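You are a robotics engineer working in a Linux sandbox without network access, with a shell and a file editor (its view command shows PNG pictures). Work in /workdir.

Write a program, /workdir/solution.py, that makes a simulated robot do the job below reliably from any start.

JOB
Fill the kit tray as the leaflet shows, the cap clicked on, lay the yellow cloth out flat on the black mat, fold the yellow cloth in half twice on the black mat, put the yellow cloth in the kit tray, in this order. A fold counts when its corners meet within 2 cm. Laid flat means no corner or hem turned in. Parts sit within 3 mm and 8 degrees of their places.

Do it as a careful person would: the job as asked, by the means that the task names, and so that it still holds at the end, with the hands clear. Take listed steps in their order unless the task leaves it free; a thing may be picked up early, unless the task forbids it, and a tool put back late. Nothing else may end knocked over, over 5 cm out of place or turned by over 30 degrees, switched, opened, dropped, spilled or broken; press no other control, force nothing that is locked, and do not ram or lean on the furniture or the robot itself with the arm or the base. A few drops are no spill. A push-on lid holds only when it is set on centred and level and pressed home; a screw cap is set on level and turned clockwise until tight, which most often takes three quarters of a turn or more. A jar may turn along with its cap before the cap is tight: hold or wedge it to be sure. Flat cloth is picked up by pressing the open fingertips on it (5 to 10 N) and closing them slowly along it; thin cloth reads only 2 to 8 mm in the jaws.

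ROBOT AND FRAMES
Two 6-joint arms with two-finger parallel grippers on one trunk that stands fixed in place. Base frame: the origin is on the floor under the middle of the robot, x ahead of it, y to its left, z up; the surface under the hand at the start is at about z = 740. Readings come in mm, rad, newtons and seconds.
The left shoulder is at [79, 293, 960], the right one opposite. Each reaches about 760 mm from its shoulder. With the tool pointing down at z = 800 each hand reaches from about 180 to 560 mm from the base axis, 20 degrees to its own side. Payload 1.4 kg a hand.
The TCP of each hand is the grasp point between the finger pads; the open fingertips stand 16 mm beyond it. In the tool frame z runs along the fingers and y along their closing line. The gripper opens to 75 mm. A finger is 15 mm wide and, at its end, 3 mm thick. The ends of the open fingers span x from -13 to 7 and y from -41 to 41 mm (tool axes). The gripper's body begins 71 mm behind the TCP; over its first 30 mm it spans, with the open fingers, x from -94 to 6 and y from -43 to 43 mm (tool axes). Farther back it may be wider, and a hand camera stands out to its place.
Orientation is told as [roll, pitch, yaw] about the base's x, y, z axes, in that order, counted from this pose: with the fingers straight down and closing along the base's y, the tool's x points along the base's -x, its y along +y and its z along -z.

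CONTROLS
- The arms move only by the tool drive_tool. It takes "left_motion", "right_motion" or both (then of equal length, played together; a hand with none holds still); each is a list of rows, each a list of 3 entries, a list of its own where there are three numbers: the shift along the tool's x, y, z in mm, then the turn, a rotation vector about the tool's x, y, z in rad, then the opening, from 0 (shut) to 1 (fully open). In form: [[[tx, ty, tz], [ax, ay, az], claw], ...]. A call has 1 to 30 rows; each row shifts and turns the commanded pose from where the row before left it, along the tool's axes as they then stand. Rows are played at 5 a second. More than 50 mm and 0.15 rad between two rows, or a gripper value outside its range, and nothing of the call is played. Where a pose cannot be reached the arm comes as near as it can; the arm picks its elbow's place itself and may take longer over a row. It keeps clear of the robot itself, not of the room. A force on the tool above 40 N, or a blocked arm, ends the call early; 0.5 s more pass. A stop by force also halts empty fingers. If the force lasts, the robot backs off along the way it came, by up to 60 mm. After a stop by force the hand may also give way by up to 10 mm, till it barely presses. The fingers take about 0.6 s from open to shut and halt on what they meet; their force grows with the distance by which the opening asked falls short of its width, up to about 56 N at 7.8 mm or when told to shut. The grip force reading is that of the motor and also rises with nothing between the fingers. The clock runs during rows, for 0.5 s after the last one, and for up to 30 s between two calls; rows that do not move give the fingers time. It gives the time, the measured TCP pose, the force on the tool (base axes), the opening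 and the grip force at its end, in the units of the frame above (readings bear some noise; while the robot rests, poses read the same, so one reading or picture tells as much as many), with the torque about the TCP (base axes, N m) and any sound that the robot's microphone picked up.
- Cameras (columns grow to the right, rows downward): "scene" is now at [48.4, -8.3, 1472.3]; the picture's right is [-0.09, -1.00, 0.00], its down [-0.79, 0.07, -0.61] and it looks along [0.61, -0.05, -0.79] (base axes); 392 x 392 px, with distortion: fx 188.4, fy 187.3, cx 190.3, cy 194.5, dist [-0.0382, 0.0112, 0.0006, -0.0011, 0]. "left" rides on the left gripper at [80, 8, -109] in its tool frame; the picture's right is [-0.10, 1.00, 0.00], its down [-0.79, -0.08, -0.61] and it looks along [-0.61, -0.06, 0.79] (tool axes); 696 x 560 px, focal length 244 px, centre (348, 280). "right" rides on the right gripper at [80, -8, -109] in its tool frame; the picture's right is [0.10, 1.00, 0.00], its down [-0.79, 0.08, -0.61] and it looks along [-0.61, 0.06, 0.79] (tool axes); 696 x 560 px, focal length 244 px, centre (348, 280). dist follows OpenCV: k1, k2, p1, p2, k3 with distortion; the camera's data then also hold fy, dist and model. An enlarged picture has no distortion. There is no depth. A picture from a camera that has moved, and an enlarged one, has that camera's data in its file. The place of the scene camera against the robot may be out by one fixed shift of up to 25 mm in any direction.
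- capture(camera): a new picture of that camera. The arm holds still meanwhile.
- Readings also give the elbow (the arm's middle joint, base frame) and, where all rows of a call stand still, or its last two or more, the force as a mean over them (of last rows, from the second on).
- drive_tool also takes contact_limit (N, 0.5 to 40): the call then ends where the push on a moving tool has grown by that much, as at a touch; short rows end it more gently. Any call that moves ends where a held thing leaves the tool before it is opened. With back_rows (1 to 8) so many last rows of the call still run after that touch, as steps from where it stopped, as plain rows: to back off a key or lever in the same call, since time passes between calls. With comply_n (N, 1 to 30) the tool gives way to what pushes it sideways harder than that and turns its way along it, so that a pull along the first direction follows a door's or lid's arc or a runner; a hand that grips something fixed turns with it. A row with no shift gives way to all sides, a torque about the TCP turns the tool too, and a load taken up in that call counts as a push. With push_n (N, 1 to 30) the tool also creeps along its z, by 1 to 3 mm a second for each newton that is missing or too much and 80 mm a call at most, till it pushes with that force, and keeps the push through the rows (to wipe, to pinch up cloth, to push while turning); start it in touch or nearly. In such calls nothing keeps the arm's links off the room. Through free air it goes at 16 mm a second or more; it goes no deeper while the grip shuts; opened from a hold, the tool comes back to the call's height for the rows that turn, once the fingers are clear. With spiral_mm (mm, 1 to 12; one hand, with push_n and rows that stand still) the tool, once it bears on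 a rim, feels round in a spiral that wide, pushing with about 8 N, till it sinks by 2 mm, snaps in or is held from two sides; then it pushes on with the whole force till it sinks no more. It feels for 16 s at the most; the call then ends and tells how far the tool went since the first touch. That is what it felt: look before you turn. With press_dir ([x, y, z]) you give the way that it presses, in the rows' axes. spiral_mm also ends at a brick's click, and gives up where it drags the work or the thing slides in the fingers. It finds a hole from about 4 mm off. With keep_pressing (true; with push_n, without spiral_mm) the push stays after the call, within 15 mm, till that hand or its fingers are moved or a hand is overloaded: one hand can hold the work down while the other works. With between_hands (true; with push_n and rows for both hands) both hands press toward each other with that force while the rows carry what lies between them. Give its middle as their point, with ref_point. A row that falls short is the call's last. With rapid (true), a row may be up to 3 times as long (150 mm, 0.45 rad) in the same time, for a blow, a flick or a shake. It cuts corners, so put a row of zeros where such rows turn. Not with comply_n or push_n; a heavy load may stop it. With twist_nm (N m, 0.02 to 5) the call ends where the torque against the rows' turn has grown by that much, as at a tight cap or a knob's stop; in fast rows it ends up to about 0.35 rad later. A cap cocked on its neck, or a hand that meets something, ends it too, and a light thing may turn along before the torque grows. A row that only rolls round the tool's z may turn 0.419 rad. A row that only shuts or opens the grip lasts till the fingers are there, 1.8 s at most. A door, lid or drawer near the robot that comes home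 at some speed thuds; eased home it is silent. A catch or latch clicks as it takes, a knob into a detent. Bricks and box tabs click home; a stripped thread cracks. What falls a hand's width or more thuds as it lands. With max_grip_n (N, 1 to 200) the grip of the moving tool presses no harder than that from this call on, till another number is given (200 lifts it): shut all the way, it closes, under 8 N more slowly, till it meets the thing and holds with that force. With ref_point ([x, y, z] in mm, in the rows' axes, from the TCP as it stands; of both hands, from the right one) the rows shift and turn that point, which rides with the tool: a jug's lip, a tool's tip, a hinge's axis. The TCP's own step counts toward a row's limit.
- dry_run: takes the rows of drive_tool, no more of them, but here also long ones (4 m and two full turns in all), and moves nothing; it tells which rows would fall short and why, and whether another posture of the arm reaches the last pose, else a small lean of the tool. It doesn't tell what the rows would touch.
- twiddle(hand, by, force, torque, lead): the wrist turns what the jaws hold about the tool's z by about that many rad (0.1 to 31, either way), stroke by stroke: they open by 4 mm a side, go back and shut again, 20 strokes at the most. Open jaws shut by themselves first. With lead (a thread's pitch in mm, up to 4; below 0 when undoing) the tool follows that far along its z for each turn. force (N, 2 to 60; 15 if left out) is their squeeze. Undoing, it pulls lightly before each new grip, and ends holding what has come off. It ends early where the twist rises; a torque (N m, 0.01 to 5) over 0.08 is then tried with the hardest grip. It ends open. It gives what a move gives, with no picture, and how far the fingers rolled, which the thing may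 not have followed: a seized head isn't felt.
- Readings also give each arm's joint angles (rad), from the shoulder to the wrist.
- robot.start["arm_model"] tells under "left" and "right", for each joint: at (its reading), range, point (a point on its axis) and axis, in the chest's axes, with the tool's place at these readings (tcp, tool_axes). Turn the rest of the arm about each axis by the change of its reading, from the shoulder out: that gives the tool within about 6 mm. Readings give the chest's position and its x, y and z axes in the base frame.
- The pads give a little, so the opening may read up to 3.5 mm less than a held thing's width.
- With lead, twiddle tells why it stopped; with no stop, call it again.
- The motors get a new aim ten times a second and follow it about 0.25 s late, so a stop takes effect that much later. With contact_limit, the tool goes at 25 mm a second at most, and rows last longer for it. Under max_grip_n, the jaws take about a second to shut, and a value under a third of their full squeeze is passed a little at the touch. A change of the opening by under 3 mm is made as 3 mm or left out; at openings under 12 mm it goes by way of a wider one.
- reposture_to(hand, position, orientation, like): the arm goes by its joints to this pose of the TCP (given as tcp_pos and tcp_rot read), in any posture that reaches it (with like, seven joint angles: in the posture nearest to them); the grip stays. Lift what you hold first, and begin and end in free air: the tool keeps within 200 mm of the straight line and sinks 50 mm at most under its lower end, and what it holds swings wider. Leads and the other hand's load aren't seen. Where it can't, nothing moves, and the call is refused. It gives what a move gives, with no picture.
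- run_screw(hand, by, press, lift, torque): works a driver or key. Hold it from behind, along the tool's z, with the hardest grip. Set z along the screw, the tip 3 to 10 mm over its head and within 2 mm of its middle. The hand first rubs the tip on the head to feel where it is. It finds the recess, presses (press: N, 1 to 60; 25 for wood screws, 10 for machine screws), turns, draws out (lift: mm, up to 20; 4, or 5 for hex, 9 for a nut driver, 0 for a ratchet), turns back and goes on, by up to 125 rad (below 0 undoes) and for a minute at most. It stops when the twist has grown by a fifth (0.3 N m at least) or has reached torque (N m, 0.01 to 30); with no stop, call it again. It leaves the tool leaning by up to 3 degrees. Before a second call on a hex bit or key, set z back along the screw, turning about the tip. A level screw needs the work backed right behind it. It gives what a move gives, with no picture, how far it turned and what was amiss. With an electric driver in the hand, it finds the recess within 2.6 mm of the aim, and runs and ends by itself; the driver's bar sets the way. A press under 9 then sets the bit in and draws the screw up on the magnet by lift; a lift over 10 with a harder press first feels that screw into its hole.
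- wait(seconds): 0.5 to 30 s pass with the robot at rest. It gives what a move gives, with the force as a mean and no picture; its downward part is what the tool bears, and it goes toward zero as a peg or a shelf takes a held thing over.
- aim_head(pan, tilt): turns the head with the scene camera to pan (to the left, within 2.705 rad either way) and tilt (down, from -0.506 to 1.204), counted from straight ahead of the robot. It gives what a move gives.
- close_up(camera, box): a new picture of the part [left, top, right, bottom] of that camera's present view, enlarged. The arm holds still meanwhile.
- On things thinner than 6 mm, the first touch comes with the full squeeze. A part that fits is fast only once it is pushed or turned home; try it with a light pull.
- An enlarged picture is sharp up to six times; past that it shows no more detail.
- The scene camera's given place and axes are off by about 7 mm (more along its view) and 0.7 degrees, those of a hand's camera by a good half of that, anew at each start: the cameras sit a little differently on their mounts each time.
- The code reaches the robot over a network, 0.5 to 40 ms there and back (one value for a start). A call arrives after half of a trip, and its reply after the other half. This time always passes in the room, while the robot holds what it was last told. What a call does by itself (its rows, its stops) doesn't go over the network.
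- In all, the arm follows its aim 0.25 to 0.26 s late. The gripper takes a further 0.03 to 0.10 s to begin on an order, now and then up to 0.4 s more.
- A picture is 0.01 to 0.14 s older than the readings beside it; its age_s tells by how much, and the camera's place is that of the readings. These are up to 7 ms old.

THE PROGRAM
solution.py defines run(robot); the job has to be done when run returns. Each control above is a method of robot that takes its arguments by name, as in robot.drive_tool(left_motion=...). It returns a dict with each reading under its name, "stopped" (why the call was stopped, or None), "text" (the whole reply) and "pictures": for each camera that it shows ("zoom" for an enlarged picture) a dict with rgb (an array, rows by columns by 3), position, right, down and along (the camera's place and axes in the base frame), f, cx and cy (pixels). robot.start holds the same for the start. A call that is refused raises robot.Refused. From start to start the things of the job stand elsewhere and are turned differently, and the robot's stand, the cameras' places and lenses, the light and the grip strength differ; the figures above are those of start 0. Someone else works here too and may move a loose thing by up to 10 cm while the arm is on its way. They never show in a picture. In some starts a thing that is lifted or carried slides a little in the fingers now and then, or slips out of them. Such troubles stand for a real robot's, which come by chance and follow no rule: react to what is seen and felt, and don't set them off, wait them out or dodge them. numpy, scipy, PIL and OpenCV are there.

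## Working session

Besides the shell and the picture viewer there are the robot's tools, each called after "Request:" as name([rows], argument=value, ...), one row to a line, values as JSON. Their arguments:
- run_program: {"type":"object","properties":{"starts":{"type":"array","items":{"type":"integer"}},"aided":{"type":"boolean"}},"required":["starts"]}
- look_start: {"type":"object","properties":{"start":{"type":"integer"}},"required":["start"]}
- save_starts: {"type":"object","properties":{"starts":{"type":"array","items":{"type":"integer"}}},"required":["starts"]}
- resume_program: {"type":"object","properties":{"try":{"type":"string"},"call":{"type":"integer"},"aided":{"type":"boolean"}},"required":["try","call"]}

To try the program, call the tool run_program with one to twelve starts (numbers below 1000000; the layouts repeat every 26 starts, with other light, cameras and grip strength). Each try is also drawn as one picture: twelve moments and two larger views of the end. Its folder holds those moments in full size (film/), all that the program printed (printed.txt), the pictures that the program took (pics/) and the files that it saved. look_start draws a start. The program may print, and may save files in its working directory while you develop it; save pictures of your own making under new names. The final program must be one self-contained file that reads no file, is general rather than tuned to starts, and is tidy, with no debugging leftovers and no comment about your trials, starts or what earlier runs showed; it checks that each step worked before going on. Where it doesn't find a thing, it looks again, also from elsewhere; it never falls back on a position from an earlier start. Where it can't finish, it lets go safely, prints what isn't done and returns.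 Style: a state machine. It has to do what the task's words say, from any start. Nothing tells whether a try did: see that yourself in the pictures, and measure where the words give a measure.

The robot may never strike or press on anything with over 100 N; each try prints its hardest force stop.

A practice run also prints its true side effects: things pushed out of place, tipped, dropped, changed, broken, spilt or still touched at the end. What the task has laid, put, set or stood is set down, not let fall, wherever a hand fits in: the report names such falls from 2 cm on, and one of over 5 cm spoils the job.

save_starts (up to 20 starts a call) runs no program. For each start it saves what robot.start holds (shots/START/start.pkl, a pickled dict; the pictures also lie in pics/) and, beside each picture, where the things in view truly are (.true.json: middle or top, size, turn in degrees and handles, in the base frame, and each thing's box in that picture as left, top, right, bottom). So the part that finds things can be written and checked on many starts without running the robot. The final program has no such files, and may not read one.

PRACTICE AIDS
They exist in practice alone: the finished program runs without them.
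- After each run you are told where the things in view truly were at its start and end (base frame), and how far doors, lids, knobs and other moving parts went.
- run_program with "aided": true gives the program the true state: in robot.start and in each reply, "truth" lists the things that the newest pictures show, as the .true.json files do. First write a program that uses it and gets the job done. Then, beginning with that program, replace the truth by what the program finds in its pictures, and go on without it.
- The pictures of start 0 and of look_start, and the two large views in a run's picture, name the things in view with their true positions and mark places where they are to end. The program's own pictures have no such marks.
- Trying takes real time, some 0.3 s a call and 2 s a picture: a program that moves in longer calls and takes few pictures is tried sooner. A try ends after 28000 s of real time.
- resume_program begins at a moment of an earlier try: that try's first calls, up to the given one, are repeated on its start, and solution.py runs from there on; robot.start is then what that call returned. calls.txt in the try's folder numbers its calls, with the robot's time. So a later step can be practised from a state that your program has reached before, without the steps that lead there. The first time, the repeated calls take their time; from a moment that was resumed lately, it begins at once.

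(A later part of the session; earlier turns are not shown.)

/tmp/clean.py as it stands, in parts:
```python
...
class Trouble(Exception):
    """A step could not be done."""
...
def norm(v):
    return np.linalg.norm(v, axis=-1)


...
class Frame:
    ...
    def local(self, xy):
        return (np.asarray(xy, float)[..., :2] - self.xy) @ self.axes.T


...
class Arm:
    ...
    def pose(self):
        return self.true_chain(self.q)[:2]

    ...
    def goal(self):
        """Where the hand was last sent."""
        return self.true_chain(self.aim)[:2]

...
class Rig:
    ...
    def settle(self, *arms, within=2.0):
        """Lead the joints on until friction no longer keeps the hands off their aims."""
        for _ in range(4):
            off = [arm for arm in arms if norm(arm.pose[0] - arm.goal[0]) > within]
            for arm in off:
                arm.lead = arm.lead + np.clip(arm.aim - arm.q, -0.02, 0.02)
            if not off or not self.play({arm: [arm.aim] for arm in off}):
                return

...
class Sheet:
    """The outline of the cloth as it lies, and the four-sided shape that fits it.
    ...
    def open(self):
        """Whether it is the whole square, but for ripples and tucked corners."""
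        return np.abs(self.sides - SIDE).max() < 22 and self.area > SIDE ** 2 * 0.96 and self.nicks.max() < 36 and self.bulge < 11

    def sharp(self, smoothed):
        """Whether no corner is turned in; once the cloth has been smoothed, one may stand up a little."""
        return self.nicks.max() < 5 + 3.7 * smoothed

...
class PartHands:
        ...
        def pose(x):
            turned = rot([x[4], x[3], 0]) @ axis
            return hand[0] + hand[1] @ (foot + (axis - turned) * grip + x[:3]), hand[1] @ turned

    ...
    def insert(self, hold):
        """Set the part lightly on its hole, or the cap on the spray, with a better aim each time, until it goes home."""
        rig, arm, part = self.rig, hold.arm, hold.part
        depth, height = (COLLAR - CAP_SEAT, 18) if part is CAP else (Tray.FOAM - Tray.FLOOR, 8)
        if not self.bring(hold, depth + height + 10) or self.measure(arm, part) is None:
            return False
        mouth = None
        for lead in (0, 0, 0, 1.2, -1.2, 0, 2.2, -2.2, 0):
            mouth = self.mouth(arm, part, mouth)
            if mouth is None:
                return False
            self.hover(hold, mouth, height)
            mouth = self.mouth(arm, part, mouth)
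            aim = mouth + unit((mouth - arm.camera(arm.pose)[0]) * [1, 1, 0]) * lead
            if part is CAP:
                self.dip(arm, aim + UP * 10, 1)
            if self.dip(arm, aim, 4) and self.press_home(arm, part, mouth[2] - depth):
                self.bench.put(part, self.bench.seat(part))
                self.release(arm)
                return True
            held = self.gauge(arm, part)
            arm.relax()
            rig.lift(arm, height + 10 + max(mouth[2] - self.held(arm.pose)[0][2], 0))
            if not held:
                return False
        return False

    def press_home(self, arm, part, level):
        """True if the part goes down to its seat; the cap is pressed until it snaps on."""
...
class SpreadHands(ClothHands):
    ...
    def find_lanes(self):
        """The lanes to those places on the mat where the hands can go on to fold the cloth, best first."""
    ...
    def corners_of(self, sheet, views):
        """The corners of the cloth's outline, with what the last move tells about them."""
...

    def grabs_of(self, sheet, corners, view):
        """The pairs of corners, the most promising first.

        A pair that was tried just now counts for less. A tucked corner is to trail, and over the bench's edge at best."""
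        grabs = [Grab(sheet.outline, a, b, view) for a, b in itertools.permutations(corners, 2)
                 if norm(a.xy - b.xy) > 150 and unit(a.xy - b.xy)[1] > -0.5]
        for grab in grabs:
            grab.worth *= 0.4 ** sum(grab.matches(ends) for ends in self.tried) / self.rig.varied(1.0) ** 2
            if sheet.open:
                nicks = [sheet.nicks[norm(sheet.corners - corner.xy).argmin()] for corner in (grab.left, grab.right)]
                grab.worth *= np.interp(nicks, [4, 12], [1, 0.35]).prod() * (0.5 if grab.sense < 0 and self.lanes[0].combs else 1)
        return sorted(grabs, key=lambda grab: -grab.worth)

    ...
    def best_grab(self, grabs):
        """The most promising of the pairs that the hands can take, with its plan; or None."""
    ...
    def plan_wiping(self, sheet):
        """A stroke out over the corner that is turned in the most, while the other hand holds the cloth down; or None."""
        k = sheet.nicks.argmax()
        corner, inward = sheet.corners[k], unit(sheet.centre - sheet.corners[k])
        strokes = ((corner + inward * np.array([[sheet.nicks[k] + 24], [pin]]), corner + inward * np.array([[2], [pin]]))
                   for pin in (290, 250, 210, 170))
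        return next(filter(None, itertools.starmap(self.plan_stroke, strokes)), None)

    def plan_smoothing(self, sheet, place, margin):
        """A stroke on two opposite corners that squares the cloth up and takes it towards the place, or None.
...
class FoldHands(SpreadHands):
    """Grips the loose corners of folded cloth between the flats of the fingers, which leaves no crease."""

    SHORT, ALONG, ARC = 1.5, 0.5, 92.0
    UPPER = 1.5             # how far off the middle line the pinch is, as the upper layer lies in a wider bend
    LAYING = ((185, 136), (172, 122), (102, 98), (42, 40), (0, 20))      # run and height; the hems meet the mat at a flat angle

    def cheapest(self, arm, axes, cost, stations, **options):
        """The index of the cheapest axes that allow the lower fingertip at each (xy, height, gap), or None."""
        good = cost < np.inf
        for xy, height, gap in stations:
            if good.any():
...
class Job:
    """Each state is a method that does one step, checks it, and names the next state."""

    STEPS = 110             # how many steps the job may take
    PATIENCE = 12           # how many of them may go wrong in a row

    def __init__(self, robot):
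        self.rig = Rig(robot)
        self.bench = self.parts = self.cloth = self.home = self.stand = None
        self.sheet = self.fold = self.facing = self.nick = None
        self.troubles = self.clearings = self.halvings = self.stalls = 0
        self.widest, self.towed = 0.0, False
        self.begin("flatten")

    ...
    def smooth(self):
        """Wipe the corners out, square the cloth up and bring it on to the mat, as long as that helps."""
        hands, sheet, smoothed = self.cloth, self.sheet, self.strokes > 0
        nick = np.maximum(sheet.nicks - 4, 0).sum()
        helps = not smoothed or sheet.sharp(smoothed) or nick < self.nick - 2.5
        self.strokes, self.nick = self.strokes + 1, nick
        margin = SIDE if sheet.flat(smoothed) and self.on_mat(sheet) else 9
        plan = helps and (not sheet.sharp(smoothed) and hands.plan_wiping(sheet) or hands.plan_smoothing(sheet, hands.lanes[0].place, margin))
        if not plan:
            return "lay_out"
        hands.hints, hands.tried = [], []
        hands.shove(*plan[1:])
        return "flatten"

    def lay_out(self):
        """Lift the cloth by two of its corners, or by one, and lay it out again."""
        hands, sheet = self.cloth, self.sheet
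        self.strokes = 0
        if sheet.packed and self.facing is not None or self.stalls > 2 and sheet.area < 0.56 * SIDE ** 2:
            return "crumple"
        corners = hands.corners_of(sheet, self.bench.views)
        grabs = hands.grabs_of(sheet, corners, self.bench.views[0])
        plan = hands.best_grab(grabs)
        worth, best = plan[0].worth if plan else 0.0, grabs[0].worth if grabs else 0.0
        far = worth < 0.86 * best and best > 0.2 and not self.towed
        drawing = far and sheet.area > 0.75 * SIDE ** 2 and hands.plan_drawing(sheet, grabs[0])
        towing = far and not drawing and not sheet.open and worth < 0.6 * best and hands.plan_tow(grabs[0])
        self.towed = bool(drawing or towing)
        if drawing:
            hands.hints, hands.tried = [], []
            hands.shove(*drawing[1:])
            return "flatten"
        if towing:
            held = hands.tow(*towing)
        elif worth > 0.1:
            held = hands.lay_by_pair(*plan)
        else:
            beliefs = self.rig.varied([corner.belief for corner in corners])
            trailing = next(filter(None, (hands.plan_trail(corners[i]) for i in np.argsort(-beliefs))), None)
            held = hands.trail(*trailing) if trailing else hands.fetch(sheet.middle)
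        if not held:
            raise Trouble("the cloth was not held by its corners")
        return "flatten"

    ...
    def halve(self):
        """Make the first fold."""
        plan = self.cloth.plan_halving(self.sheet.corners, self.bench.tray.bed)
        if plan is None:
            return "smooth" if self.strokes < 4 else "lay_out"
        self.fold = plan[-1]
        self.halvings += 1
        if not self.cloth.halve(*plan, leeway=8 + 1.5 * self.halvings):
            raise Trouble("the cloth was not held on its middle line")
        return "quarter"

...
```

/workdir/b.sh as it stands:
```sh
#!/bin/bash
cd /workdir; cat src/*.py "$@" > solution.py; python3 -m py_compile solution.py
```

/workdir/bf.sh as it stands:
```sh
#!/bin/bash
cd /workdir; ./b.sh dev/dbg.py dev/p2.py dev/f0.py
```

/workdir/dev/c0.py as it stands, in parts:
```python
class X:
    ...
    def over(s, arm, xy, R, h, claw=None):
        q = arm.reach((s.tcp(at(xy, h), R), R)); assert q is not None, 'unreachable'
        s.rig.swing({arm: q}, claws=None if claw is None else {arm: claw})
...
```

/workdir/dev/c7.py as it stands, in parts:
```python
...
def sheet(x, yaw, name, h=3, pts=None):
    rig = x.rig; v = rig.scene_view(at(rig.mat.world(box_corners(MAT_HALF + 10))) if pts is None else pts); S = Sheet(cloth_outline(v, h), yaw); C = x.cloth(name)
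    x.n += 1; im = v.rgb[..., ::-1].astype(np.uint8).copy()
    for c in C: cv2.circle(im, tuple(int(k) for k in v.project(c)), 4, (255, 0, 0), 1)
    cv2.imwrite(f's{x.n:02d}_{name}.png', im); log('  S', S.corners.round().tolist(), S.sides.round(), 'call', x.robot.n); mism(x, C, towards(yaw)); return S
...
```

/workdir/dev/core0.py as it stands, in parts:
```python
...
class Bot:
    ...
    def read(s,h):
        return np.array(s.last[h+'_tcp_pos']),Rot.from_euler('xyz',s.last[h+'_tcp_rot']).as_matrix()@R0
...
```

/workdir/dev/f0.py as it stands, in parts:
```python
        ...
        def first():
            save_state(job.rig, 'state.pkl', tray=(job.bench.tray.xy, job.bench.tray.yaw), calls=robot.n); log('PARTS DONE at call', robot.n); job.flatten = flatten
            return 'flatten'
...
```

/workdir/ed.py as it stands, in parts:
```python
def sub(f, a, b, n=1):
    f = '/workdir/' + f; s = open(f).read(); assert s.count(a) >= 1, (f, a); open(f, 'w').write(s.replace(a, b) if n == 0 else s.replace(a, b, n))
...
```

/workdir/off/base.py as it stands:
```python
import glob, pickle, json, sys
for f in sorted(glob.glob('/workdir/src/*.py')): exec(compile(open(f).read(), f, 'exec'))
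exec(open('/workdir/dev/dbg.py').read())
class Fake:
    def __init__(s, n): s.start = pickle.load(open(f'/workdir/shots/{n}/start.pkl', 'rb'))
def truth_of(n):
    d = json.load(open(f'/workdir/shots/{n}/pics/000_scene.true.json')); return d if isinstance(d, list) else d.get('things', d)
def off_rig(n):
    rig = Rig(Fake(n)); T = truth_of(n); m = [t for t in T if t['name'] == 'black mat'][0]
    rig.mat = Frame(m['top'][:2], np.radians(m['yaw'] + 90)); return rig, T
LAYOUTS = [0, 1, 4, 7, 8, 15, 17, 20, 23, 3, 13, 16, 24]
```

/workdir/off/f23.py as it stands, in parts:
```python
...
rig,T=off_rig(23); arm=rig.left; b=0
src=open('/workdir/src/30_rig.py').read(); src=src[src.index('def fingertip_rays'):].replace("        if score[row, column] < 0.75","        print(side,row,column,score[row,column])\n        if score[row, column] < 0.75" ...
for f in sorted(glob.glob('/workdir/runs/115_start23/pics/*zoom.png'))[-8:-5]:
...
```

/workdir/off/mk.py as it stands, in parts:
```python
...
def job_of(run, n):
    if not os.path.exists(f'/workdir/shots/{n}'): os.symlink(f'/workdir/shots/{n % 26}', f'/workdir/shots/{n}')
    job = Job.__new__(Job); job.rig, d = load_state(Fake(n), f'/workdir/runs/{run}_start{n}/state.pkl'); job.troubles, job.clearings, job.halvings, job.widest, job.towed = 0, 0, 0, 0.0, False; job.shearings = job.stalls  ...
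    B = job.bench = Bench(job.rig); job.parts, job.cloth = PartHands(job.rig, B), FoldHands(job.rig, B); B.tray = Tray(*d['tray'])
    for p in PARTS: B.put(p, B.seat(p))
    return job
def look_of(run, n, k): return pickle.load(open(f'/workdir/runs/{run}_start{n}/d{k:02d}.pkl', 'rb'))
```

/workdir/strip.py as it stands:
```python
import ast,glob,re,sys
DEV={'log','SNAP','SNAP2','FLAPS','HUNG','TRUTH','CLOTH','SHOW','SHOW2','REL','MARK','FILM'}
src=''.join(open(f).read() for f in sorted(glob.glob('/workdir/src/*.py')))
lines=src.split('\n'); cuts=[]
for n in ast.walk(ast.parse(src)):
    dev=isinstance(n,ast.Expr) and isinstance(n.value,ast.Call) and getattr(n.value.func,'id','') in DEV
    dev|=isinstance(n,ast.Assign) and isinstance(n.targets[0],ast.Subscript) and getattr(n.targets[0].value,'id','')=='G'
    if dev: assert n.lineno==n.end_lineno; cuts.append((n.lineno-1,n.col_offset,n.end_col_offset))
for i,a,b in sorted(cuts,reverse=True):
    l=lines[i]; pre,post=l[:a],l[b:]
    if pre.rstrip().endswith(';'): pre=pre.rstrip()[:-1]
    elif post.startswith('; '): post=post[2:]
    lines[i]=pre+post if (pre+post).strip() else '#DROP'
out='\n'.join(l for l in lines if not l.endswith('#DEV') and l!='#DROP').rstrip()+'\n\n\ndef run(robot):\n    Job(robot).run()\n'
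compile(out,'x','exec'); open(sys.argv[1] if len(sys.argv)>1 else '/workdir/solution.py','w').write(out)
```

```bash
cd /workdir && cp -r src src_v180 && python3 - <<'EOF'
from ed import *
sub('src/62_folding.py', 'SHORT, ALONG, ARC = 1.5, 0.5, 92.0', 'SHORT, ALONG, ARC = 1.5, -3.0, 92.0')
sub('src/30_rig.py', '''        """Lead the joints on until friction no longer keeps the hands off their aims."""
        for _ in range(4):
            off = [arm for arm in arms if norm(arm.pose[0] - arm.goal[0]) > within]
''', '''        """Lead the joints on until friction no longer keeps the hands off their aims, short of a stop by force."""
        for _ in range(4):
            off = [arm for arm in arms if norm(arm.pose[0] - arm.goal[0]) > within and norm(arm.force) < 24]
''')
sub('src/61_spreading.py', '''    def grabs_of(self, sheet, corners, view):
        """The pairs of corners, the most promising first.
''', '''    def grabs_of(self, sheet, corners, view, over):
        """The pairs of corners, the most promising first; with over, for laying the cloth on its other face.
''')
sub('src/61_spreading.py', '''        for grab in grabs:
            grab.worth *= 0.4 **''', '''        for grab in grabs:
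            grab.sense *= -1 if over else 1
            grab.worth *= 0.4 **''')
sub('src/80_job.py', '''self.widest, self.towed = 0.0, False''', '''self.widest, self.towed, self.wiped = 0.0, False, False''')
sub('src/80_job.py', '''        plan = helps and (not sheet.sharp(smoothed) and hands.plan_wiping(sheet) or hands.plan_smoothing(sheet, hands.lanes[0].place, margin))
''', '''        wiping = helps and not sheet.sharp(smoothed) and hands.plan_wiping(sheet)
        plan = wiping or helps and hands.plan_smoothing(sheet, hands.lanes[0].place, margin)
        self.wiped = self.wiped or bool(wiping)
''')
sub('src/80_job.py', '''        """Lift the cloth by two of its corners, or by one, and lay it out again."""
''', '''        """Lift the cloth by two of its corners, or by one, and lay it out again.

        A corner that wiping did not open is turned under, and comes to lie on top when the cloth is turned over."""
''')
sub('src/80_job.py', '''hands.grabs_of(sheet, corners, self.bench.views[0])''', '''hands.grabs_of(sheet, corners, self.bench.views[0], over=self.wiped and sheet.nicks.max() > 9)''')
sub('src/80_job.py', '''        if not held:
            raise Trouble("the cloth was not held by its corners")
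        return "flatten"
''', '''        if not held:
            raise Trouble("the cloth was not held by its corners")
        self.wiped = False
        return "flatten"
''')
sub('src/80_job.py', '''        self.halvings += 1
''', '''        self.halvings, self.wiped = self.halvings + 1, False
''')
sub('src/80_job.py', 'STEPS = 110 ', 'STEPS = 90  ')
EOF
grep -n "grabs_of" src/*.py off/*.py /tmp/t*.py | cut -c1-150; cat off/mk.py; python3 strip.py /tmp/clean.py; python3 off/names.py /tmp/clean.py
```

```text
src/61_spreading.py:113:    def grabs_of(self, sheet, corners, view, over):
src/80_job.py:244:        grabs = hands.grabs_of(sheet, corners, self.bench.views[0], over=self.wiped and sheet.nicks.max() > 9)
off/choose.py:15:    h = H[n]; t = time.time(); sh = Sheet(d['outline']); cs = h.corners_of(sh, [d['view']]); gs = h.grabs_of(sh, cs, d['view']); plan
off/draw.py:6:    corners = H.corners_of(sheet, [v]); grabs = H.grabs_of(sheet, corners, v); plan = H.best_grab(grabs)
off/grabs.py:8:    corners = H.corners_of(sheet, [v]); grabs = H.grabs_of(sheet, corners, v)
exec(open('/workdir/off/base.py').read())
import os
G = {}; log = print
def job_of(run, n):
    if not os.path.exists(f'/workdir/shots/{n}'): os.symlink(f'/workdir/shots/{n % 26}', f'/workdir/shots/{n}')
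    job = Job.__new__(Job); job.rig, d = load_state(Fake(n), f'/workdir/runs/{run}_start{n}/state.pkl'); job.troubles, job.clearings, job.halvings, job.widest, job.towed = 0, 0, 0, 0.0, False; job.shearings = job.stalls = 0; job.begin('flatten'); job.home = job.stand = None
    B = job.bench = Bench(job.rig); job.parts, job.cloth = PartHands(job.rig, B), FoldHands(job.rig, B); B.tray = Tray(*d['tray'])
    for p in PARTS: B.put(p, B.seat(p))
    return job
def look_of(run, n, k): return pickle.load(open(f'/workdir/runs/{run}_start{n}/d{k:02d}.pkl', 'rb'))
undefined []
unused []
unused names []
unused attrs []
```

```bash
cd /workdir && ./bf.sh >/dev/null; cat > /tmp/t20.py <<'EOF'
exec(open('/workdir/off/mk.py').read())
for n, ks in ((277, (5, 7, 9, 13)), (264, (5, 8, 11, 13))):
    job = job_of(180, n); H = job.cloth
    H.lanes = H.find_lanes()
    print(n, [(l.sense, l.combs, round(l.cost, 2)) for l in H.lanes[:6]])
    for k in ks:
        d = look_of(180, n, k); sh = Sheet(d['outline']); v = d['view']
        for over in (False, True):
            cs = H.corners_of(sh, [v]); gs = H.grabs_of(sh, cs, v, over); plan = H.best_grab(gs)
            print(n, k, over, 'open', sh.open, sh.nicks.round(), 'best', round(gs[0].worth, 2), plan and (round(plan[0].worth, 2), plan[0].sense, job.rig.mat.local(plan[0].left.xy).round(), job.rig.mat.local(plan[0].right.xy).round()))
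EOF
time python3 /tmp/t20.py 2>&1 | tail -22
```

```text
277 [(1, True, np.float64(1.06)), (1, True, np.float64(1.14)), (1, True, np.float64(1.21)), (-1, False, np.float64(1.22)), (-1, False, np.float64(1.23)), (1, True, np.float64(1.28))]
Traceback (most recent call last):
  File "/tmp/t20.py", line 9, in <module>
    cs = H.corners_of(sh, [v]); gs = H.grabs_of(sh, cs, v, over); plan = H.best_grab(gs)
  File "/workdir/src/61_spreading.py", line 106, in corners_of
    corners = [corner for corner in find_corners(sheet.outline, views) if self.rig.mat.local(corner.xy)[0] > -MAT_HALF[0] - 22]
                                    ~~~~~~~~~~~~^^^^^^^^^^^^^^^^^^^^^^
  File "/workdir/src/55_cloth_sight.py", line 70, in find_corners
    return [Corner(outline, index, views) for index in np.flatnonzero(peaks)]
            ~~~~~~^^^^^^^^^^^^^^^^^^^^^^^
  File "/workdir/src/55_cloth_sight.py", line 57, in __init__
    view = max(views, key=lambda view: view.sees(view.project(points)).sum())
  File "/workdir/src/55_cloth_sight.py", line 57, in <lambda>
    view = max(views, key=lambda view: view.sees(view.project(points)).sum())
                                       ^^^^^^^^^
AttributeError: 'dict' object has no attribute 'sees'
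real	0m28.221s
user	0m23.763s
sys	0m1.103s
```

```bash
cd /workdir && cat off/grabs.py | head -8; python3 - <<'EOF'
import pickle
d = pickle.load(open('/workdir/runs/180_start277/d07.pkl','rb')); print(d.keys(), type(d['view']), list(d['view'].keys()) if isinstance(d['view'], dict) else '')
EOF
```

```text
exec(open('/workdir/off/mk.py').read())
import sys, time
run, n = int(sys.argv[1]), int(sys.argv[2]); job = job_of(run, n); H = job.cloth; M = job.rig.mat
class L: combs = True
H.lanes = [L]
for k in map(int, sys.argv[3:]):
    d = look_of(run, n, k); v = vload(d['view']); sheet = Sheet(d['outline'], M.yaw); H.hints = d['hints']
    corners = H.corners_of(sheet, [v]); grabs = H.grabs_of(sheet, corners, v)
dict_keys(['outline', 'view', 'C', 'mat', 'hints']) <class 'dict'> ['rgb', 'f', 'centre', 'position', 'axes', 'hidden']
```

```bash
cd /workdir && sed -i "s/v = d\['view'\]/v = vload(d['view'])/" /tmp/t20.py && time python3 /tmp/t20.py 2>&1 | tail -22
```

```text
277 [(1, True, np.float64(1.06)), (1, True, np.float64(1.14)), (1, True, np.float64(1.21)), (-1, False, np.float64(1.22)), (-1, False, np.float64(1.23)), (1, True, np.float64(1.28))]
277 5 False open False [ 2.  2.  0. 15.] best 0.65 (np.float64(0.62), -1, array([-131.,   89.]), array([-123., -152.]))
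277 5 True open False [ 2.  2.  0. 15.] best 0.65 (np.float64(0.62), 1, array([-131.,   89.]), array([-123., -152.]))
277 7 False open True [ 2.  1.  2. 22.] best 0.66 (np.float64(0.33), -1, array([-113.,   93.]), array([-108., -147.]))
277 7 True open True [ 2.  1.  2. 22.] best 0.66 (np.float64(0.66), 1, array([-113.,   93.]), array([-108., -147.]))
277 9 False open True [ 2.  1.  1. 22.] best 0.67 (np.float64(0.31), -1, array([-113.,   98.]), array([-117., -142.]))
277 9 True open True [ 2.  1.  1. 22.] best 0.67 (np.float64(0.63), 1, array([-113.,   98.]), array([-117., -142.]))
277 13 False open True [ 2.  1.  1. 21.] best 0.67 (np.float64(0.33), -1, array([-113.,   94.]), array([-111., -146.]))
277 13 True open True [ 2.  1.  1. 21.] best 0.67 (np.float64(0.66), 1, array([-113.,   94.]), array([-111., -146.]))
264 [(1, True, np.float64(0.47)), (1, True, np.float64(0.5)), (1, True, np.float64(0.54)), (1, True, np.float64(0.56)), (1, True, np.float64(0.56)), (1, True, np.float64(0.56))]
264 5 False open False [19.  2.  1.  0.] best 0.71 (np.float64(0.71), -1, array([-79., 168.]), array([-111.,  -72.]))
264 5 True open False [19.  2.  1.  0.] best 0.71 (np.float64(0.71), 1, array([-79., 168.]), array([-111.,  -72.]))
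264 8 False open False [32.  2.  2.  0.] best 0.74 (np.float64(0.74), -1, array([-95., 139.]), array([-101., -101.]))
264 8 True open False [32.  2.  2.  0.] best 0.74 (np.float64(0.74), 1, array([-95., 139.]), array([-101., -101.]))
264 11 False open False [ 2. 14.  2. 22.] best 0.66 (np.float64(0.66), -1, array([-92., 112.]), array([ -94., -133.]))
264 11 True open False [ 2. 14.  2. 22.] best 0.66 (np.float64(0.66), 1, array([-92., 112.]), array([ -94., -133.]))
264 13 False open True [ 1. 12.  2. 15.] best 0.23 (np.float64(0.19), 1, array([ 91., 146.]), array([ 95., -90.]))
264 13 True open True [ 1. 12.  2. 15.] best 0.26 (np.float64(0.26), 1, array([-143.,  152.]), array([-143.,  -96.]))
real	0m57.662s
user	0m52.124s
sys	0m0.949s
```

```bash
cd /workdir && python3 strip.py && python3 off/names.py solution.py && cp solution.py sol_181.py && wc -l solution.py && grep -nE "\blog\(|SHOW|REL\(|pickle|open\(|G\[" solution.py | head; python3 -c "
import ast;ast.parse(open('/workdir/solution.py').read());print('ok')"; sed -n 1,40p solution.py
```

```text
undefined []
unused []
unused names []
unused attrs []
3336 solution.py
292:    shade = np.log(sample(view.gray, pixels) + 5)
1074:        x, share = fit_contour(view, np.log(view.gray + 5), contour, [reach, reach, reach / 60, rise], reach,
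1084:    shade, seen = np.log(sample(view.gray, pixels) + 5), view.sees(pixels)
1224:        return np.dstack([np.log(gray + 5), 5 * (rgb[..., 0] - rgb[..., 1]) / (gray + 40)])
1330:        light = ndimage.gaussian_filter(np.log(sample(view.gray, pixels) + 1) * inside, 1.2)[inside]
1333:        self.belief = expit(4.2 - 15.2 * inside.sum() / near.sum() - 0.68 * np.log(shading + 0.005) - width / 30)
1396:    def open(self):
2244:        steps = np.abs(np.diff(np.log(sample(view.gray, pixels) + 1), axis=0))[0, view.sees(pixels).all(0)]
2248:        self.worth = expit((266 - self.chord) / 3) * expit(0.65 * np.log(left.belief * right.belief) - np.log(shading + 0.01) - misfit - 2.3)
ok
"""Pack the screen care kit: parts into the foam, cap on, cloth flat, folded twice, into the tray.

Lengths are in mm and angles in rad. The world frame is the base frame as the scene camera first
sees the mat in it; both arms and all cameras are calibrated against the mat's edges.
"""
import contextlib
import copy
import functools
import itertools

import cv2
import numpy as np
from scipy import ndimage, optimize
from scipy.spatial.transform import Rotation
from scipy.special import expit

HANDS = ("left", "right")
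TABLE_Z = 740.0
UP = np.array([0.0, 0.0, 1.0])
TOOL_DOWN = np.diag([-1.0, 1.0, -1.0])
FULL_GAP = 75.0
TIP = 16.0                                  # the fingertips stand this far beyond the TCP
BEAM_FRONT = 160.0                          # of the beam that carries the two arms
MAT_HALF = np.array([155.0, 175.0])         # along the bench's depth and width
BENCH_EDGE = -170.0                         # where the bench begins, from the middle of the mat


class Trouble(Exception):
    """A step could not be done."""


# ---------------------------------------------------------------- geometry

def rot(vector):
    return cv2.Rodrigues(np.asarray(vector, float))[0]


def rot_z(angle):
    return rot([0.0, 0.0, angle])
```

Request:
run_program(starts=[286,287,288,289,290,291,292,293,294,295,296,297], aided=false)

```text
start 286: the program ran to its end; ended at 719 s after 492 calls; force stops 0; side effects: none; picture: runs/181_start286/film.png
truly, at the start (base frame, mm): screen spray middle [591.0, -108.0, 784.0], turned 45.0 degrees; dust brush middle [651.0, -20.0, 776.0], turned -88.0 degrees; swab tube middle [415.0, -90.0, 773.0], turned 63.0 degrees; spray cap middle [590.0, -185.0, 753.0], turned 167.0 degrees; yellow cloth middle [351.0, 150.0, 757.0], its own corners [[366.0, 262.0, 742.0], [384.0, 178.0, 741.0], [425.0, 74.0, 741.0], [253.0, 154.0, 741.0]], 32% lying open; black mat top [422.0, -135.0, 740.0], turned -90.0 degrees; kit tray top [545.0, 154.0, 744.0], turned -90.0 degrees; kit tray middle [545.0, 185.0, 755.0], turned -90.0 degrees; thumb nut middle [555.0, -355.0, 745.0], turned -90.0 degrees; thumb nut middle [607.0, -355.0, 745.0], turned -90.0 degrees; face plate middle [635.0, -470.0, 755.0], turned -90.0 degrees
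truly, at the end (base frame, mm): screen spray middle [597.0, 274.0, 787.0], turned 159.0 degrees; dust brush middle [538.0, 275.0, 780.0], turned 7.0 degrees; swab tube middle [483.0, 275.0, 777.0], turned 142.0 degrees; spray cap middle [597.0, 274.0, 823.0], turned -114.0 degrees; yellow cloth middle [552.0, 154.0, 748.0], its own corners [[602.0, 84.0, 747.0], [604.0, 86.0, 749.0], [598.0, 82.0, 752.0], [600.0, 86.0, 745.0]], 27% lying open; black mat top [422.0, -135.0, 740.0], turned -90.0 degrees; kit tray top [542.0, 153.0, 744.0], turned -90.0 degrees

start 287: the program ran to its end; ended at 1964 s after 1202 calls; force stops 0; side effects: none; picture: runs/181_start287/film.png
truly, at the start (base frame, mm): screen spray middle [452.0, 51.0, 784.0], turned -21.0 degrees; dust brush middle [631.0, -18.0, 776.0], turned -145.0 degrees; swab tube middle [613.0, 40.0, 773.0], turned 82.0 degrees; spray cap middle [372.0, 131.0, 753.0], turned -147.0 degrees; yellow cloth middle [282.0, 377.0, 756.0], its own corners [[271.0, 496.0, 742.0], [249.0, 396.0, 741.0], [366.0, 311.0, 741.0], [185.0, 366.0, 738.0]], 33% lying open; black mat top [372.0, 65.0, 740.0], turned -90.0 degrees; kit tray top [495.0, 354.0, 744.0], turned -90.0 degrees; kit tray middle [495.0, 385.0, 755.0], turned -90.0 degrees; thumb nut middle [505.0, -155.0, 745.0], turned -90.0 degrees; face plate middle [585.0, -270.0, 755.0], turned -90.0 degrees; terminal case middle [585.0, -445.0, 766.0], turned -90.0 degrees; panel rest middle [585.0, -270.0, 746.0], turned -90.0 degrees; thumb nut middle [557.0, -155.0, 745.0], turned -90.0 degrees; keyboard unit middle [522.0, -597.0, 745.0], turned -88.0 degrees; thumb nut middle [609.0, -155.0, 745.0], turned -90.0 degrees; display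 unit middle [612.0, -597.0, 744.0], turned -92.0 degrees
truly, at the end (base frame, mm): screen spray middle [545.0, 476.0, 787.0], turned 77.0 degrees; dust brush middle [486.0, 475.0, 780.0], turned -103.0 degrees; swab tube middle [431.0, 474.0, 777.0], turned 124.0 degrees; spray cap middle [545.0, 476.0, 823.0], turned -94.0 degrees; yellow cloth middle [315.0, 48.0, 756.0], its own corners [[375.0, 11.0, 752.0], [378.0, 54.0, 741.0], [358.0, 55.0, 741.0], [295.0, 56.0, 741.0]], 32% lying open; black mat top [372.0, 65.0, 740.0], turned -90.0 degrees; kit tray top [492.0, 353.0, 744.0], turned -89.0 degrees; kit tray middle [491.0, 384.0, 755.0], turned -89.0 degrees
Stopped in the step 'lay_out', as it takes too many steps. Not done: laying the cloth out flat, folding it twice, putting the cloth in the tray.

start 288: the program ran to its end; ended at 732 s after 557 calls; force stops 0; side effects: none; picture: runs/181_start288/film.png
truly, at the start (base frame, mm): screen spray middle [503.0, -20.0, 784.0], turned 58.0 degrees; dust brush middle [385.0, 134.0, 776.0], turned -64.0 degrees; swab tube middle [582.0, 75.0, 773.0], turned 151.0 degrees; spray cap middle [642.0, 245.0, 753.0], turned -123.0 degrees; yellow cloth middle [288.0, 305.0, 757.0], its own corners [[306.0, 419.0, 742.0], [317.0, 324.0, 741.0], [365.0, 231.0, 741.0], [192.0, 308.0, 740.0]], 32% lying open; black mat top [372.0, 65.0, 740.0], turned -90.0 degrees; kit tray top [495.0, 354.0, 744.0], turned -90.0 degrees; thumb nut middle [505.0, -155.0, 745.0], turned -90.0 degrees; face plate middle [585.0, -270.0, 755.0], turned -90.0 degrees; panel rest middle [585.0, -270.0, 746.0], turned -90.0 degrees; terminal case middle [585.0, -445.0, 766.0], turned -90.0 degrees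; kit tray middle [495.0, 385.0, 755.0], turned -90.0 degrees; thumb nut middle [557.0, -155.0, 745.0], turned -90.0 degrees; keyboard unit middle [522.0, -597.0, 745.0], turned -88.0 degrees; thumb nut middle [609.0, -155.0, 745.0], turned -90.0 degrees; display unit middle [612.0, -597.0, 744.0], turned -92.0 degrees
truly, at the end (base frame, mm): screen spray middle [545.0, 477.0, 787.0], turned 162.0 degrees; dust brush middle [485.0, 475.0, 780.0], turned -24.0 degrees; swab tube middle [430.0, 474.0, 777.0], turned -161.0 degrees; spray cap middle [545.0, 477.0, 823.0], turned -95.0 degrees; yellow cloth middle [482.0, 354.0, 751.0], its own corners [[453.0, 434.0, 746.0], [441.0, 428.0, 748.0], [439.0, 425.0, 745.0], [440.0, 423.0, 751.0]], 26% lying open; black mat top [372.0, 65.0, 740.0], turned -90.0 degrees; kit tray top [491.0, 353.0, 744.0], turned -89.0 degrees; kit tray middle [490.0, 384.0, 755.0], turned -89.0 degrees

start 289: the program ran to its end; ended at 1179 s after 742 calls; force stops 0; side effects: none; picture: runs/181_start289/film.png
truly, at the start (base frame, mm): screen spray middle [361.0, -264.0, 784.0], turned 113.0 degrees; dust brush middle [406.0, -421.0, 776.0], turned 57.0 degrees; swab tube middle [492.0, -264.0, 773.0], turned 162.0 degrees; spray cap middle [584.0, -208.0, 753.0], turned -31.0 degrees; yellow cloth middle [455.0, 75.0, 757.0], its own corners [[552.0, 140.0, 741.0], [493.0, 66.0, 741.0], [445.0, -36.0, 741.0], [396.0, 139.0, 709.0]], 34% lying open; black mat top [344.0, -182.0, 740.0], turned -135.0 degrees; kit tray top [636.0, -64.0, 744.0], turned -135.0 degrees; thumb nut middle [283.0, -431.0, 745.0], turned -135.0 degrees; thumb nut middle [320.0, -468.0, 745.0], turned -135.0 degrees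; thumb nut middle [356.0, -505.0, 745.0], turned -135.0 degrees; thumb nut middle [393.0, -542.0, 745.0], turned -135.0 degrees; face plate middle [258.0, -569.0, 755.0], turned -135.0 degrees; panel rest middle [258.0, -569.0, 746.0], turned -135.0 degrees
truly, at the end (base frame, mm): screen spray middle [760.0, -23.0, 787.0], turned 154.0 degrees; dust brush middle [719.0, 20.0, 780.0], turned 51.0 degrees; swab tube middle [681.0, 60.0, 777.0], turned 114.0 degrees; spray cap middle [760.0, -23.0, 823.0], turned -56.0 degrees; yellow cloth middle [630.0, -71.0, 750.0], its own corners [[634.0, -156.0, 746.0], [644.0, -153.0, 748.0], [642.0, -155.0, 750.0], [635.0, -154.0, 745.0]], 26% lying open; black mat top [344.0, -182.0, 740.0], turned -135.0 degrees; kit tray top [634.0, -67.0, 744.0], turned -136.0 degrees; face plate middle [258.0, -569.0, 755.0], turned -135.0 degrees; panel rest middle [258.0, -569.0, 746.0], turned -135.0 degrees; thumb nut middle [283.0, -431.0, 745.0], turned -135.0 degrees; thumb nut middle [320.0, -468.0, 745.0], turned -135.0 degrees; terminal case middle [134.0, -693.0, 766.0], turned -135.0 degrees; thumb nut middle [356.0, -505.0, 745.0], turned -135.0 degrees; thumb nut middle [393.0, -542.0, 745.0], turned -135.0 degrees; encoder knob middle [375.0, -644.0, 747.0], turned -135.0 degrees; keyboard unit middle [-18.0, -756.0, 745.0], turned -133.0 degrees

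start 290: the program ran to its end; ended at 932 s after 593 calls; force stops 0; side effects: none; picture: runs/181_start290/film.png
truly, at the start (base frame, mm): screen spray middle [440.0, 189.0, 784.0], turned 10.0 degrees; dust brush middle [627.0, -40.0, 776.0], turned -26.0 degrees; swab tube middle [621.0, 192.0, 773.0], turned 64.0 degrees; spray cap middle [448.0, 21.0, 753.0], turned 166.0 degrees; yellow cloth middle [371.0, 444.0, 761.0], its own corners [[367.0, 542.0, 742.0], [368.0, 466.0, 741.0], [448.0, 373.0, 741.0], [295.0, 443.0, 741.0]], 29% lying open; black mat top [422.0, 115.0, 740.0], turned -90.0 degrees; kit tray top [545.0, 404.0, 744.0], turned -90.0 degrees; kit tray middle [545.0, 435.0, 755.0], turned -90.0 degrees; terminal case middle [635.0, -395.0, 766.0], turned -90.0 degrees; keyboard unit middle [572.0, -547.0, 745.0], turned -88.0 degrees; face plate middle [635.0, -220.0, 755.0], turned -90.0 degrees; thumb nut middle [555.0, -105.0, 745.0], turned -90.0 degrees; panel rest middle [635.0, -220.0, 746.0], turned -90.0 degrees; thumb nut middle [607.0, -105.0, 745.0], turned -90.0 degrees
truly, at the end (base frame, mm): screen spray middle [599.0, 528.0, 787.0], turned 73.0 degrees; dust brush middle [540.0, 525.0, 780.0], turned 33.0 degrees; swab tube middle [485.0, 522.0, 777.0], turned 94.0 degrees; spray cap middle [599.0, 528.0, 823.0], turned -86.0 degrees; yellow cloth middle [538.0, 395.0, 748.0], its own corners [[498.0, 473.0, 745.0], [485.0, 452.0, 746.0], [498.0, 469.0, 756.0], [497.0, 473.0, 747.0]], 27% lying open; black mat top [422.0, 115.0, 740.0], turned -90.0 degrees; kit tray top [550.0, 403.0, 744.0], turned -87.0 degrees

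start 291: the program ran to its end; ended at 843 s after 576 calls; force stops 0; side effects: none; picture: runs/181_start291/film.png
truly, at the start (base frame, mm): screen spray middle [467.0, -119.0, 784.0], turned -111.0 degrees; dust brush middle [565.0, -352.0, 776.0], turned -89.0 degrees; swab tube middle [385.0, -169.0, 773.0], turned -17.0 degrees; spray cap middle [350.0, -273.0, 753.0], turned -135.0 degrees; yellow cloth middle [519.0, 65.0, 756.0], its own corners [[587.0, 171.0, 741.0], [556.0, 87.0, 741.0], [583.0, 16.0, 772.0], [401.0, 45.0, 741.0]], 34% lying open; black mat top [344.0, -182.0, 740.0], turned -135.0 degrees; kit tray top [636.0, -64.0, 744.0], turned -135.0 degrees; thumb nut middle [283.0, -431.0, 745.0], turned -135.0 degrees; thumb nut middle [320.0, -468.0, 745.0], turned -135.0 degrees; thumb nut middle [356.0, -505.0, 745.0], turned -135.0 degrees; thumb nut middle [393.0, -542.0, 745.0], turned -135.0 degrees; kit tray middle [658.0, -43.0, 755.0], turned -135.0 degrees
truly, at the end (base frame, mm): screen spray middle [762.0, -21.0, 787.0], turned -108.0 degrees; dust brush middle [720.0, 21.0, 780.0], turned -73.0 degrees; swab tube middle [682.0, 61.0, 777.0], turned -59.0 degrees; spray cap middle [762.0, -21.0, 823.0], turned -90.0 degrees; yellow cloth middle [635.0, -66.0, 751.0], its own corners [[641.0, -151.0, 748.0], [625.0, -145.0, 749.0], [633.0, -146.0, 745.0], [624.0, -149.0, 745.0]], 26% lying open; black mat top [344.0, -182.0, 740.0], turned -135.0 degrees; kit tray top [636.0, -66.0, 744.0], turned -135.0 degrees; face plate middle [258.0, -569.0, 755.0], turned -135.0 degrees; panel rest middle [258.0, -569.0, 746.0], turned -135.0 degrees; thumb nut middle [283.0, -431.0, 745.0], turned -135.0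 degrees; thumb nut middle [320.0, -468.0, 745.0], turned -135.0 degrees; terminal case middle [134.0, -693.0, 766.0], turned -135.0 degrees; thumb nut middle [356.0, -505.0, 745.0], turned -135.0 degrees; thumb nut middle [393.0, -542.0, 745.0], turned -135.0 degrees; encoder knob middle [375.0, -644.0, 747.0], turned -135.0 degrees; keyboard unit middle [-18.0, -756.0, 745.0], turned -133.0 degrees

start 292: the program ran to its end; ended at 887 s after 564 calls; force stops 0; side effects: none; picture: runs/181_start292/film.png
truly, at the start (base frame, mm): screen spray middle [464.0, -125.0, 784.0], turned -153.0 degrees; dust brush middle [565.0, -274.0, 776.0], turned 156.0 degrees; swab tube middle [428.0, -235.0, 773.0], turned 158.0 degrees; spray cap middle [466.0, -377.0, 753.0], turned 176.0 degrees; yellow cloth middle [474.0, 61.0, 759.0], its own corners [[559.0, 138.0, 741.0], [511.0, 64.0, 741.0], [462.0, -26.0, 741.0], [440.0, -30.0, 743.0]], 24% lying open; black mat top [344.0, -182.0, 740.0], turned -135.0 degrees; kit tray top [636.0, -64.0, 744.0], turned -135.0 degrees; face plate middle [258.0, -569.0, 755.0], turned -135.0 degrees; thumb nut middle [283.0, -431.0, 745.0], turned -135.0 degrees; panel rest middle [258.0, -569.0, 746.0], turned -135.0 degrees; thumb nut middle [320.0, -468.0, 745.0], turned -135.0 degrees; thumb nut middle [356.0, -505.0, 745.0], turned -135.0 degrees; thumb nut middle [393.0, -542.0, 745.0], turned -135.0 degrees; encoder knob middle [375.0, -644.0, 747.0], turned -135.0 degrees; encoder knob middle [332.0, -686.0, 747.0], turned -135.0 degrees; terminal case middle [134.0, -693.0, 766.0], turned -135.0 degrees
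truly, at the end (base frame, mm): screen spray middle [765.0, -23.0, 787.0], turned -135.0 degrees; dust brush middle [723.0, 19.0, 780.0], turned 125.0 degrees; swab tube middle [685.0, 59.0, 777.0], turned 142.0 degrees; spray cap middle [765.0, -23.0, 823.0], turned -122.0 degrees; yellow cloth middle [630.0, -67.0, 749.0], its own corners [[614.0, -148.0, 745.0], [628.0, -153.0, 752.0], [636.0, -156.0, 745.0], [616.0, -147.0, 752.0]], 26% lying open; black mat top [344.0, -182.0, 740.0], turned -135.0 degrees; kit tray top [638.0, -68.0, 744.0], turned -136.0 degrees; face plate middle [258.0, -569.0, 755.0], turned -135.0 degrees; panel rest middle [258.0, -569.0, 746.0], turned -135.0 degrees; thumb nut middle [283.0, -431.0, 745.0], turned -135.0 degrees; thumb nut middle [320.0, -468.0, 745.0], turned -135.0 degrees; terminal case middle [134.0, -693.0, 766.0], turned -135.0 degrees; thumb nut middle [356.0, -505.0, 745.0], turned -135.0 degrees; thumb nut middle [393.0, -542.0, 745.0], turned -135.0 degrees; encoder knob middle [375.0, -644.0, 747.0], turned -135.0 degrees; keyboard unit middle [-18.0, -756.0, 745.0], turned -133.0 degrees

start 293: the program ran to its end; ended at 1696 s after 1045 calls; force stops 0; side effects: none; picture: runs/181_start293/film.png
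truly, at the start (base frame, mm): screen spray middle [343.0, -36.0, 784.0], turned -169.0 degrees; dust brush middle [458.0, -394.0, 776.0], turned -154.0 degrees; swab tube middle [561.0, -321.0, 773.0], turned -90.0 degrees; spray cap middle [638.0, -266.0, 753.0], turned 62.0 degrees; yellow cloth middle [308.0, 97.0, 757.0], its own corners [[338.0, 202.0, 741.0], [330.0, 124.0, 741.0], [381.0, 16.0, 752.0], [203.0, 104.0, 741.0]], 33% lying open; black mat top [372.0, -185.0, 740.0], turned -90.0 degrees; kit tray top [495.0, 104.0, 744.0], turned -90.0 degrees; kit tray middle [495.0, 135.0, 755.0], turned -90.0 degrees; thumb nut middle [505.0, -405.0, 745.0], turned -90.0 degrees; thumb nut middle [557.0, -405.0, 745.0], turned -90.0 degrees; face plate middle [585.0, -520.0, 755.0], turned -90.0 degrees; panel rest middle [585.0, -520.0, 746.0], turned -90.0 degrees; thumb nut middle [609.0, -405.0, 745.0], turned -90.0 degrees
truly, at the end (base frame, mm): screen spray middle [548.0, 226.0, 787.0], turned -56.0 degrees; dust brush middle [489.0, 226.0, 780.0], turned -48.0 degrees; swab tube middle [434.0, 226.0, 777.0], turned 15.0 degrees; spray cap middle [548.0, 226.0, 823.0], turned 128.0 degrees; yellow cloth middle [493.0, 100.0, 749.0], its own corners [[563.0, 52.0, 751.0], [555.0, 48.0, 750.0], [551.0, 37.0, 745.0], [551.0, 39.0, 753.0]], 28% lying open; black mat top [372.0, -185.0, 740.0], turned -90.0 degrees; kit tray top [492.0, 104.0, 744.0], turned -90.0 degrees

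start 294: the program ran to its end; ended at 1605 s after 863 calls; force stops 0; side effects: none; picture: runs/181_start294/film.png
truly, at the start (base frame, mm): screen spray middle [649.0, -218.0, 784.0], turned 125.0 degrees; dust brush middle [503.0, -259.0, 776.0], turned 79.0 degrees; swab tube middle [568.0, -77.0, 773.0], turned 95.0 degrees; spray cap middle [413.0, -80.0, 753.0], turned 53.0 degrees; yellow cloth middle [354.0, 11.0, 758.0], its own corners [[311.0, 114.0, 741.0], [366.0, 36.0, 741.0], [449.0, 2.0, 745.0], [270.0, -38.0, 741.0]], 30% lying open; black mat top [422.0, -235.0, 740.0], turned -90.0 degrees; kit tray top [545.0, 54.0, 744.0], turned -90.0 degrees; kit tray middle [545.0, 85.0, 755.0], turned -90.0 degrees; thumb nut middle [555.0, -455.0, 745.0], turned -90.0 degrees; thumb nut middle [607.0, -455.0, 745.0], turned -90.0 degrees
truly, at the end (base frame, mm): screen spray middle [597.0, 179.0, 787.0], turned 79.0 degrees; dust brush middle [503.0, -259.0, 776.0], turned 79.0 degrees; swab tube middle [568.0, -77.0, 773.0], turned 95.0 degrees; spray cap middle [412.0, 10.0, 753.0], turned -25.0 degrees; yellow cloth middle [357.0, 83.0, 756.0], its own corners [[303.0, 141.0, 741.0], [362.0, 104.0, 741.0], [447.0, 95.0, 759.0], [285.0, 22.0, 741.0]], 28% lying open; black mat top [422.0, -235.0, 740.0], turned -90.0 degrees; kit tray top [544.0, 56.0, 744.0], turned -89.0 degrees
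Stopped in the step 'fill', as the cap was not picked up. Not done: putting the cap in its place, putting the brush in its place, putting the tube in its place, laying the cloth out flat, folding it twice, putting the cloth in the tray.

start 295: the program ran to its end; ended at 1848 s after 1334 calls; force stops 1, the hardest at 40 N; side effects: none; picture: runs/181_start295/film.png
truly, at the start (base frame, mm): screen spray middle [596.0, -28.0, 784.0], turned 19.0 degrees; dust brush middle [672.0, -98.0, 776.0], turned 30.0 degrees; swab tube middle [549.0, -305.0, 773.0], turned 41.0 degrees; spray cap middle [510.0, -74.0, 753.0], turned 57.0 degrees; yellow cloth middle [358.0, 97.0, 757.0], its own corners [[337.0, 211.0, 742.0], [381.0, 118.0, 741.0], [454.0, 47.0, 741.0], [262.0, 69.0, 741.0]], 33% lying open; black mat top [422.0, -135.0, 740.0], turned -90.0 degrees; kit tray top [545.0, 154.0, 744.0], turned -90.0 degrees; thumb nut middle [555.0, -355.0, 745.0], turned -90.0 degrees; kit tray middle [545.0, 185.0, 755.0], turned -90.0 degrees; thumb nut middle [607.0, -355.0, 745.0], turned -90.0 degrees; face plate middle [635.0, -470.0, 755.0], turned -90.0 degrees; panel rest middle [635.0, -470.0, 746.0], turned -90.0 degrees; thumb nut middle [659.0, -355.0, 745.0], turned -90.0 degrees
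truly, at the end (base frame, mm): screen spray middle [599.0, 276.0, 787.0], turned 93.0 degrees; dust brush middle [540.0, 276.0, 780.0], turned 96.0 degrees; swab tube middle [484.0, 276.0, 777.0], turned 150.0 degrees; spray cap middle [599.0, 276.0, 823.0], turned 138.0 degrees; yellow cloth middle [394.0, -187.0, 758.0], its own corners [[480.0, -168.0, 741.0], [344.0, -187.0, 744.0], [430.0, -141.0, 750.0], [434.0, -138.0, 741.0]], 28% lying open; black mat top [422.0, -135.0, 740.0], turned -90.0 degrees; kit tray top [544.0, 154.0, 744.0], turned -90.0 degrees
Stopped in the step 'lay_out', as it takes too many steps. Not done: laying the cloth out flat, folding it twice, putting the cloth in the tray.

start 296: the program ran to its end; ended at 731 s after 478 calls; force stops 0; side effects: none; picture: runs/181_start296/film.png
truly, at the start (base frame, mm): screen spray middle [612.0, -235.0, 784.0], turned -142.0 degrees; dust brush middle [691.0, 91.0, 776.0], turned -70.0 degrees; swab tube middle [461.0, -78.0, 773.0], turned -149.0 degrees; spray cap middle [590.0, -52.0, 753.0], turned 147.0 degrees; yellow cloth middle [352.0, 194.0, 758.0], its own corners [[359.0, 304.0, 741.0], [362.0, 214.0, 741.0], [427.0, 120.0, 741.0], [256.0, 195.0, 741.0]], 31% lying open; black mat top [422.0, -135.0, 740.0], turned -90.0 degrees; kit tray top [545.0, 154.0, 744.0], turned -90.0 degrees; kit tray middle [545.0, 185.0, 755.0], turned -90.0 degrees; thumb nut middle [555.0, -355.0, 745.0], turned -90.0 degrees; thumb nut middle [607.0, -355.0, 745.0], turned -90.0 degrees; face plate middle [635.0, -470.0, 755.0], turned -90.0 degrees; panel rest middle [635.0, -470.0, 746.0], turned -90.0 degrees
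truly, at the end (base frame, mm): screen spray middle [596.0, 276.0, 787.0], turned -20.0 degrees; dust brush middle [536.0, 275.0, 780.0], turned -43.0 degrees; swab tube middle [481.0, 275.0, 777.0], turned -68.0 degrees; spray cap middle [596.0, 276.0, 823.0], turned 180.0 degrees; yellow cloth middle [541.0, 149.0, 751.0], its own corners [[607.0, 99.0, 747.0], [601.0, 95.0, 749.0], [600.0, 87.0, 747.0], [601.0, 86.0, 749.0]], 27% lying open; black mat top [422.0, -135.0, 740.0], turned -90.0 degrees; kit tray top [541.0, 154.0, 744.0], turned -89.0 degrees

start 297: the program ran to its end; ended at 1102 s after 724 calls; force stops 0; side effects: none; picture: runs/181_start297/film.png
truly, at the start (base frame, mm): screen spray middle [557.0, 0.0, 784.0], turned 116.0 degrees; dust brush middle [659.0, -265.0, 776.0], turned 20.0 degrees; swab tube middle [398.0, -110.0, 773.0], turned 85.0 degrees; spray cap middle [399.0, -179.0, 753.0], turned 125.0 degrees; yellow cloth middle [337.0, 180.0, 760.0], its own corners [[311.0, 295.0, 741.0], [350.0, 210.0, 741.0], [435.0, 157.0, 741.0], [251.0, 135.0, 741.0]], 32% lying open; black mat top [422.0, -135.0, 740.0], turned -90.0 degrees; kit tray top [545.0, 154.0, 744.0], turned -90.0 degrees; kit tray middle [545.0, 185.0, 755.0], turned -90.0 degrees; thumb nut middle [555.0, -355.0, 745.0], turned -90.0 degrees; thumb nut middle [607.0, -355.0, 745.0], turned -90.0 degrees; face plate middle [635.0, -470.0, 755.0], turned -90.0 degrees; panel rest middle [635.0, -470.0, 746.0], turned -90.0 degrees
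truly, at the end (base frame, mm): screen spray middle [597.0, 274.0, 787.0], turned -157.0 degrees; dust brush middle [537.0, 274.0, 780.0], turned 88.0 degrees; swab tube middle [481.0, 274.0, 777.0], turned 167.0 degrees; spray cap middle [597.0, 274.0, 823.0], turned -171.0 degrees; yellow cloth middle [552.0, 156.0, 749.0], its own corners [[608.0, 90.0, 746.0], [606.0, 91.0, 745.0], [602.0, 87.0, 752.0], [607.0, 90.0, 750.0]], 26% lying open; black mat top [422.0, -135.0, 740.0], turned -90.0 degrees; kit tray top [541.0, 153.0, 744.0], turned -90.0 degrees
```

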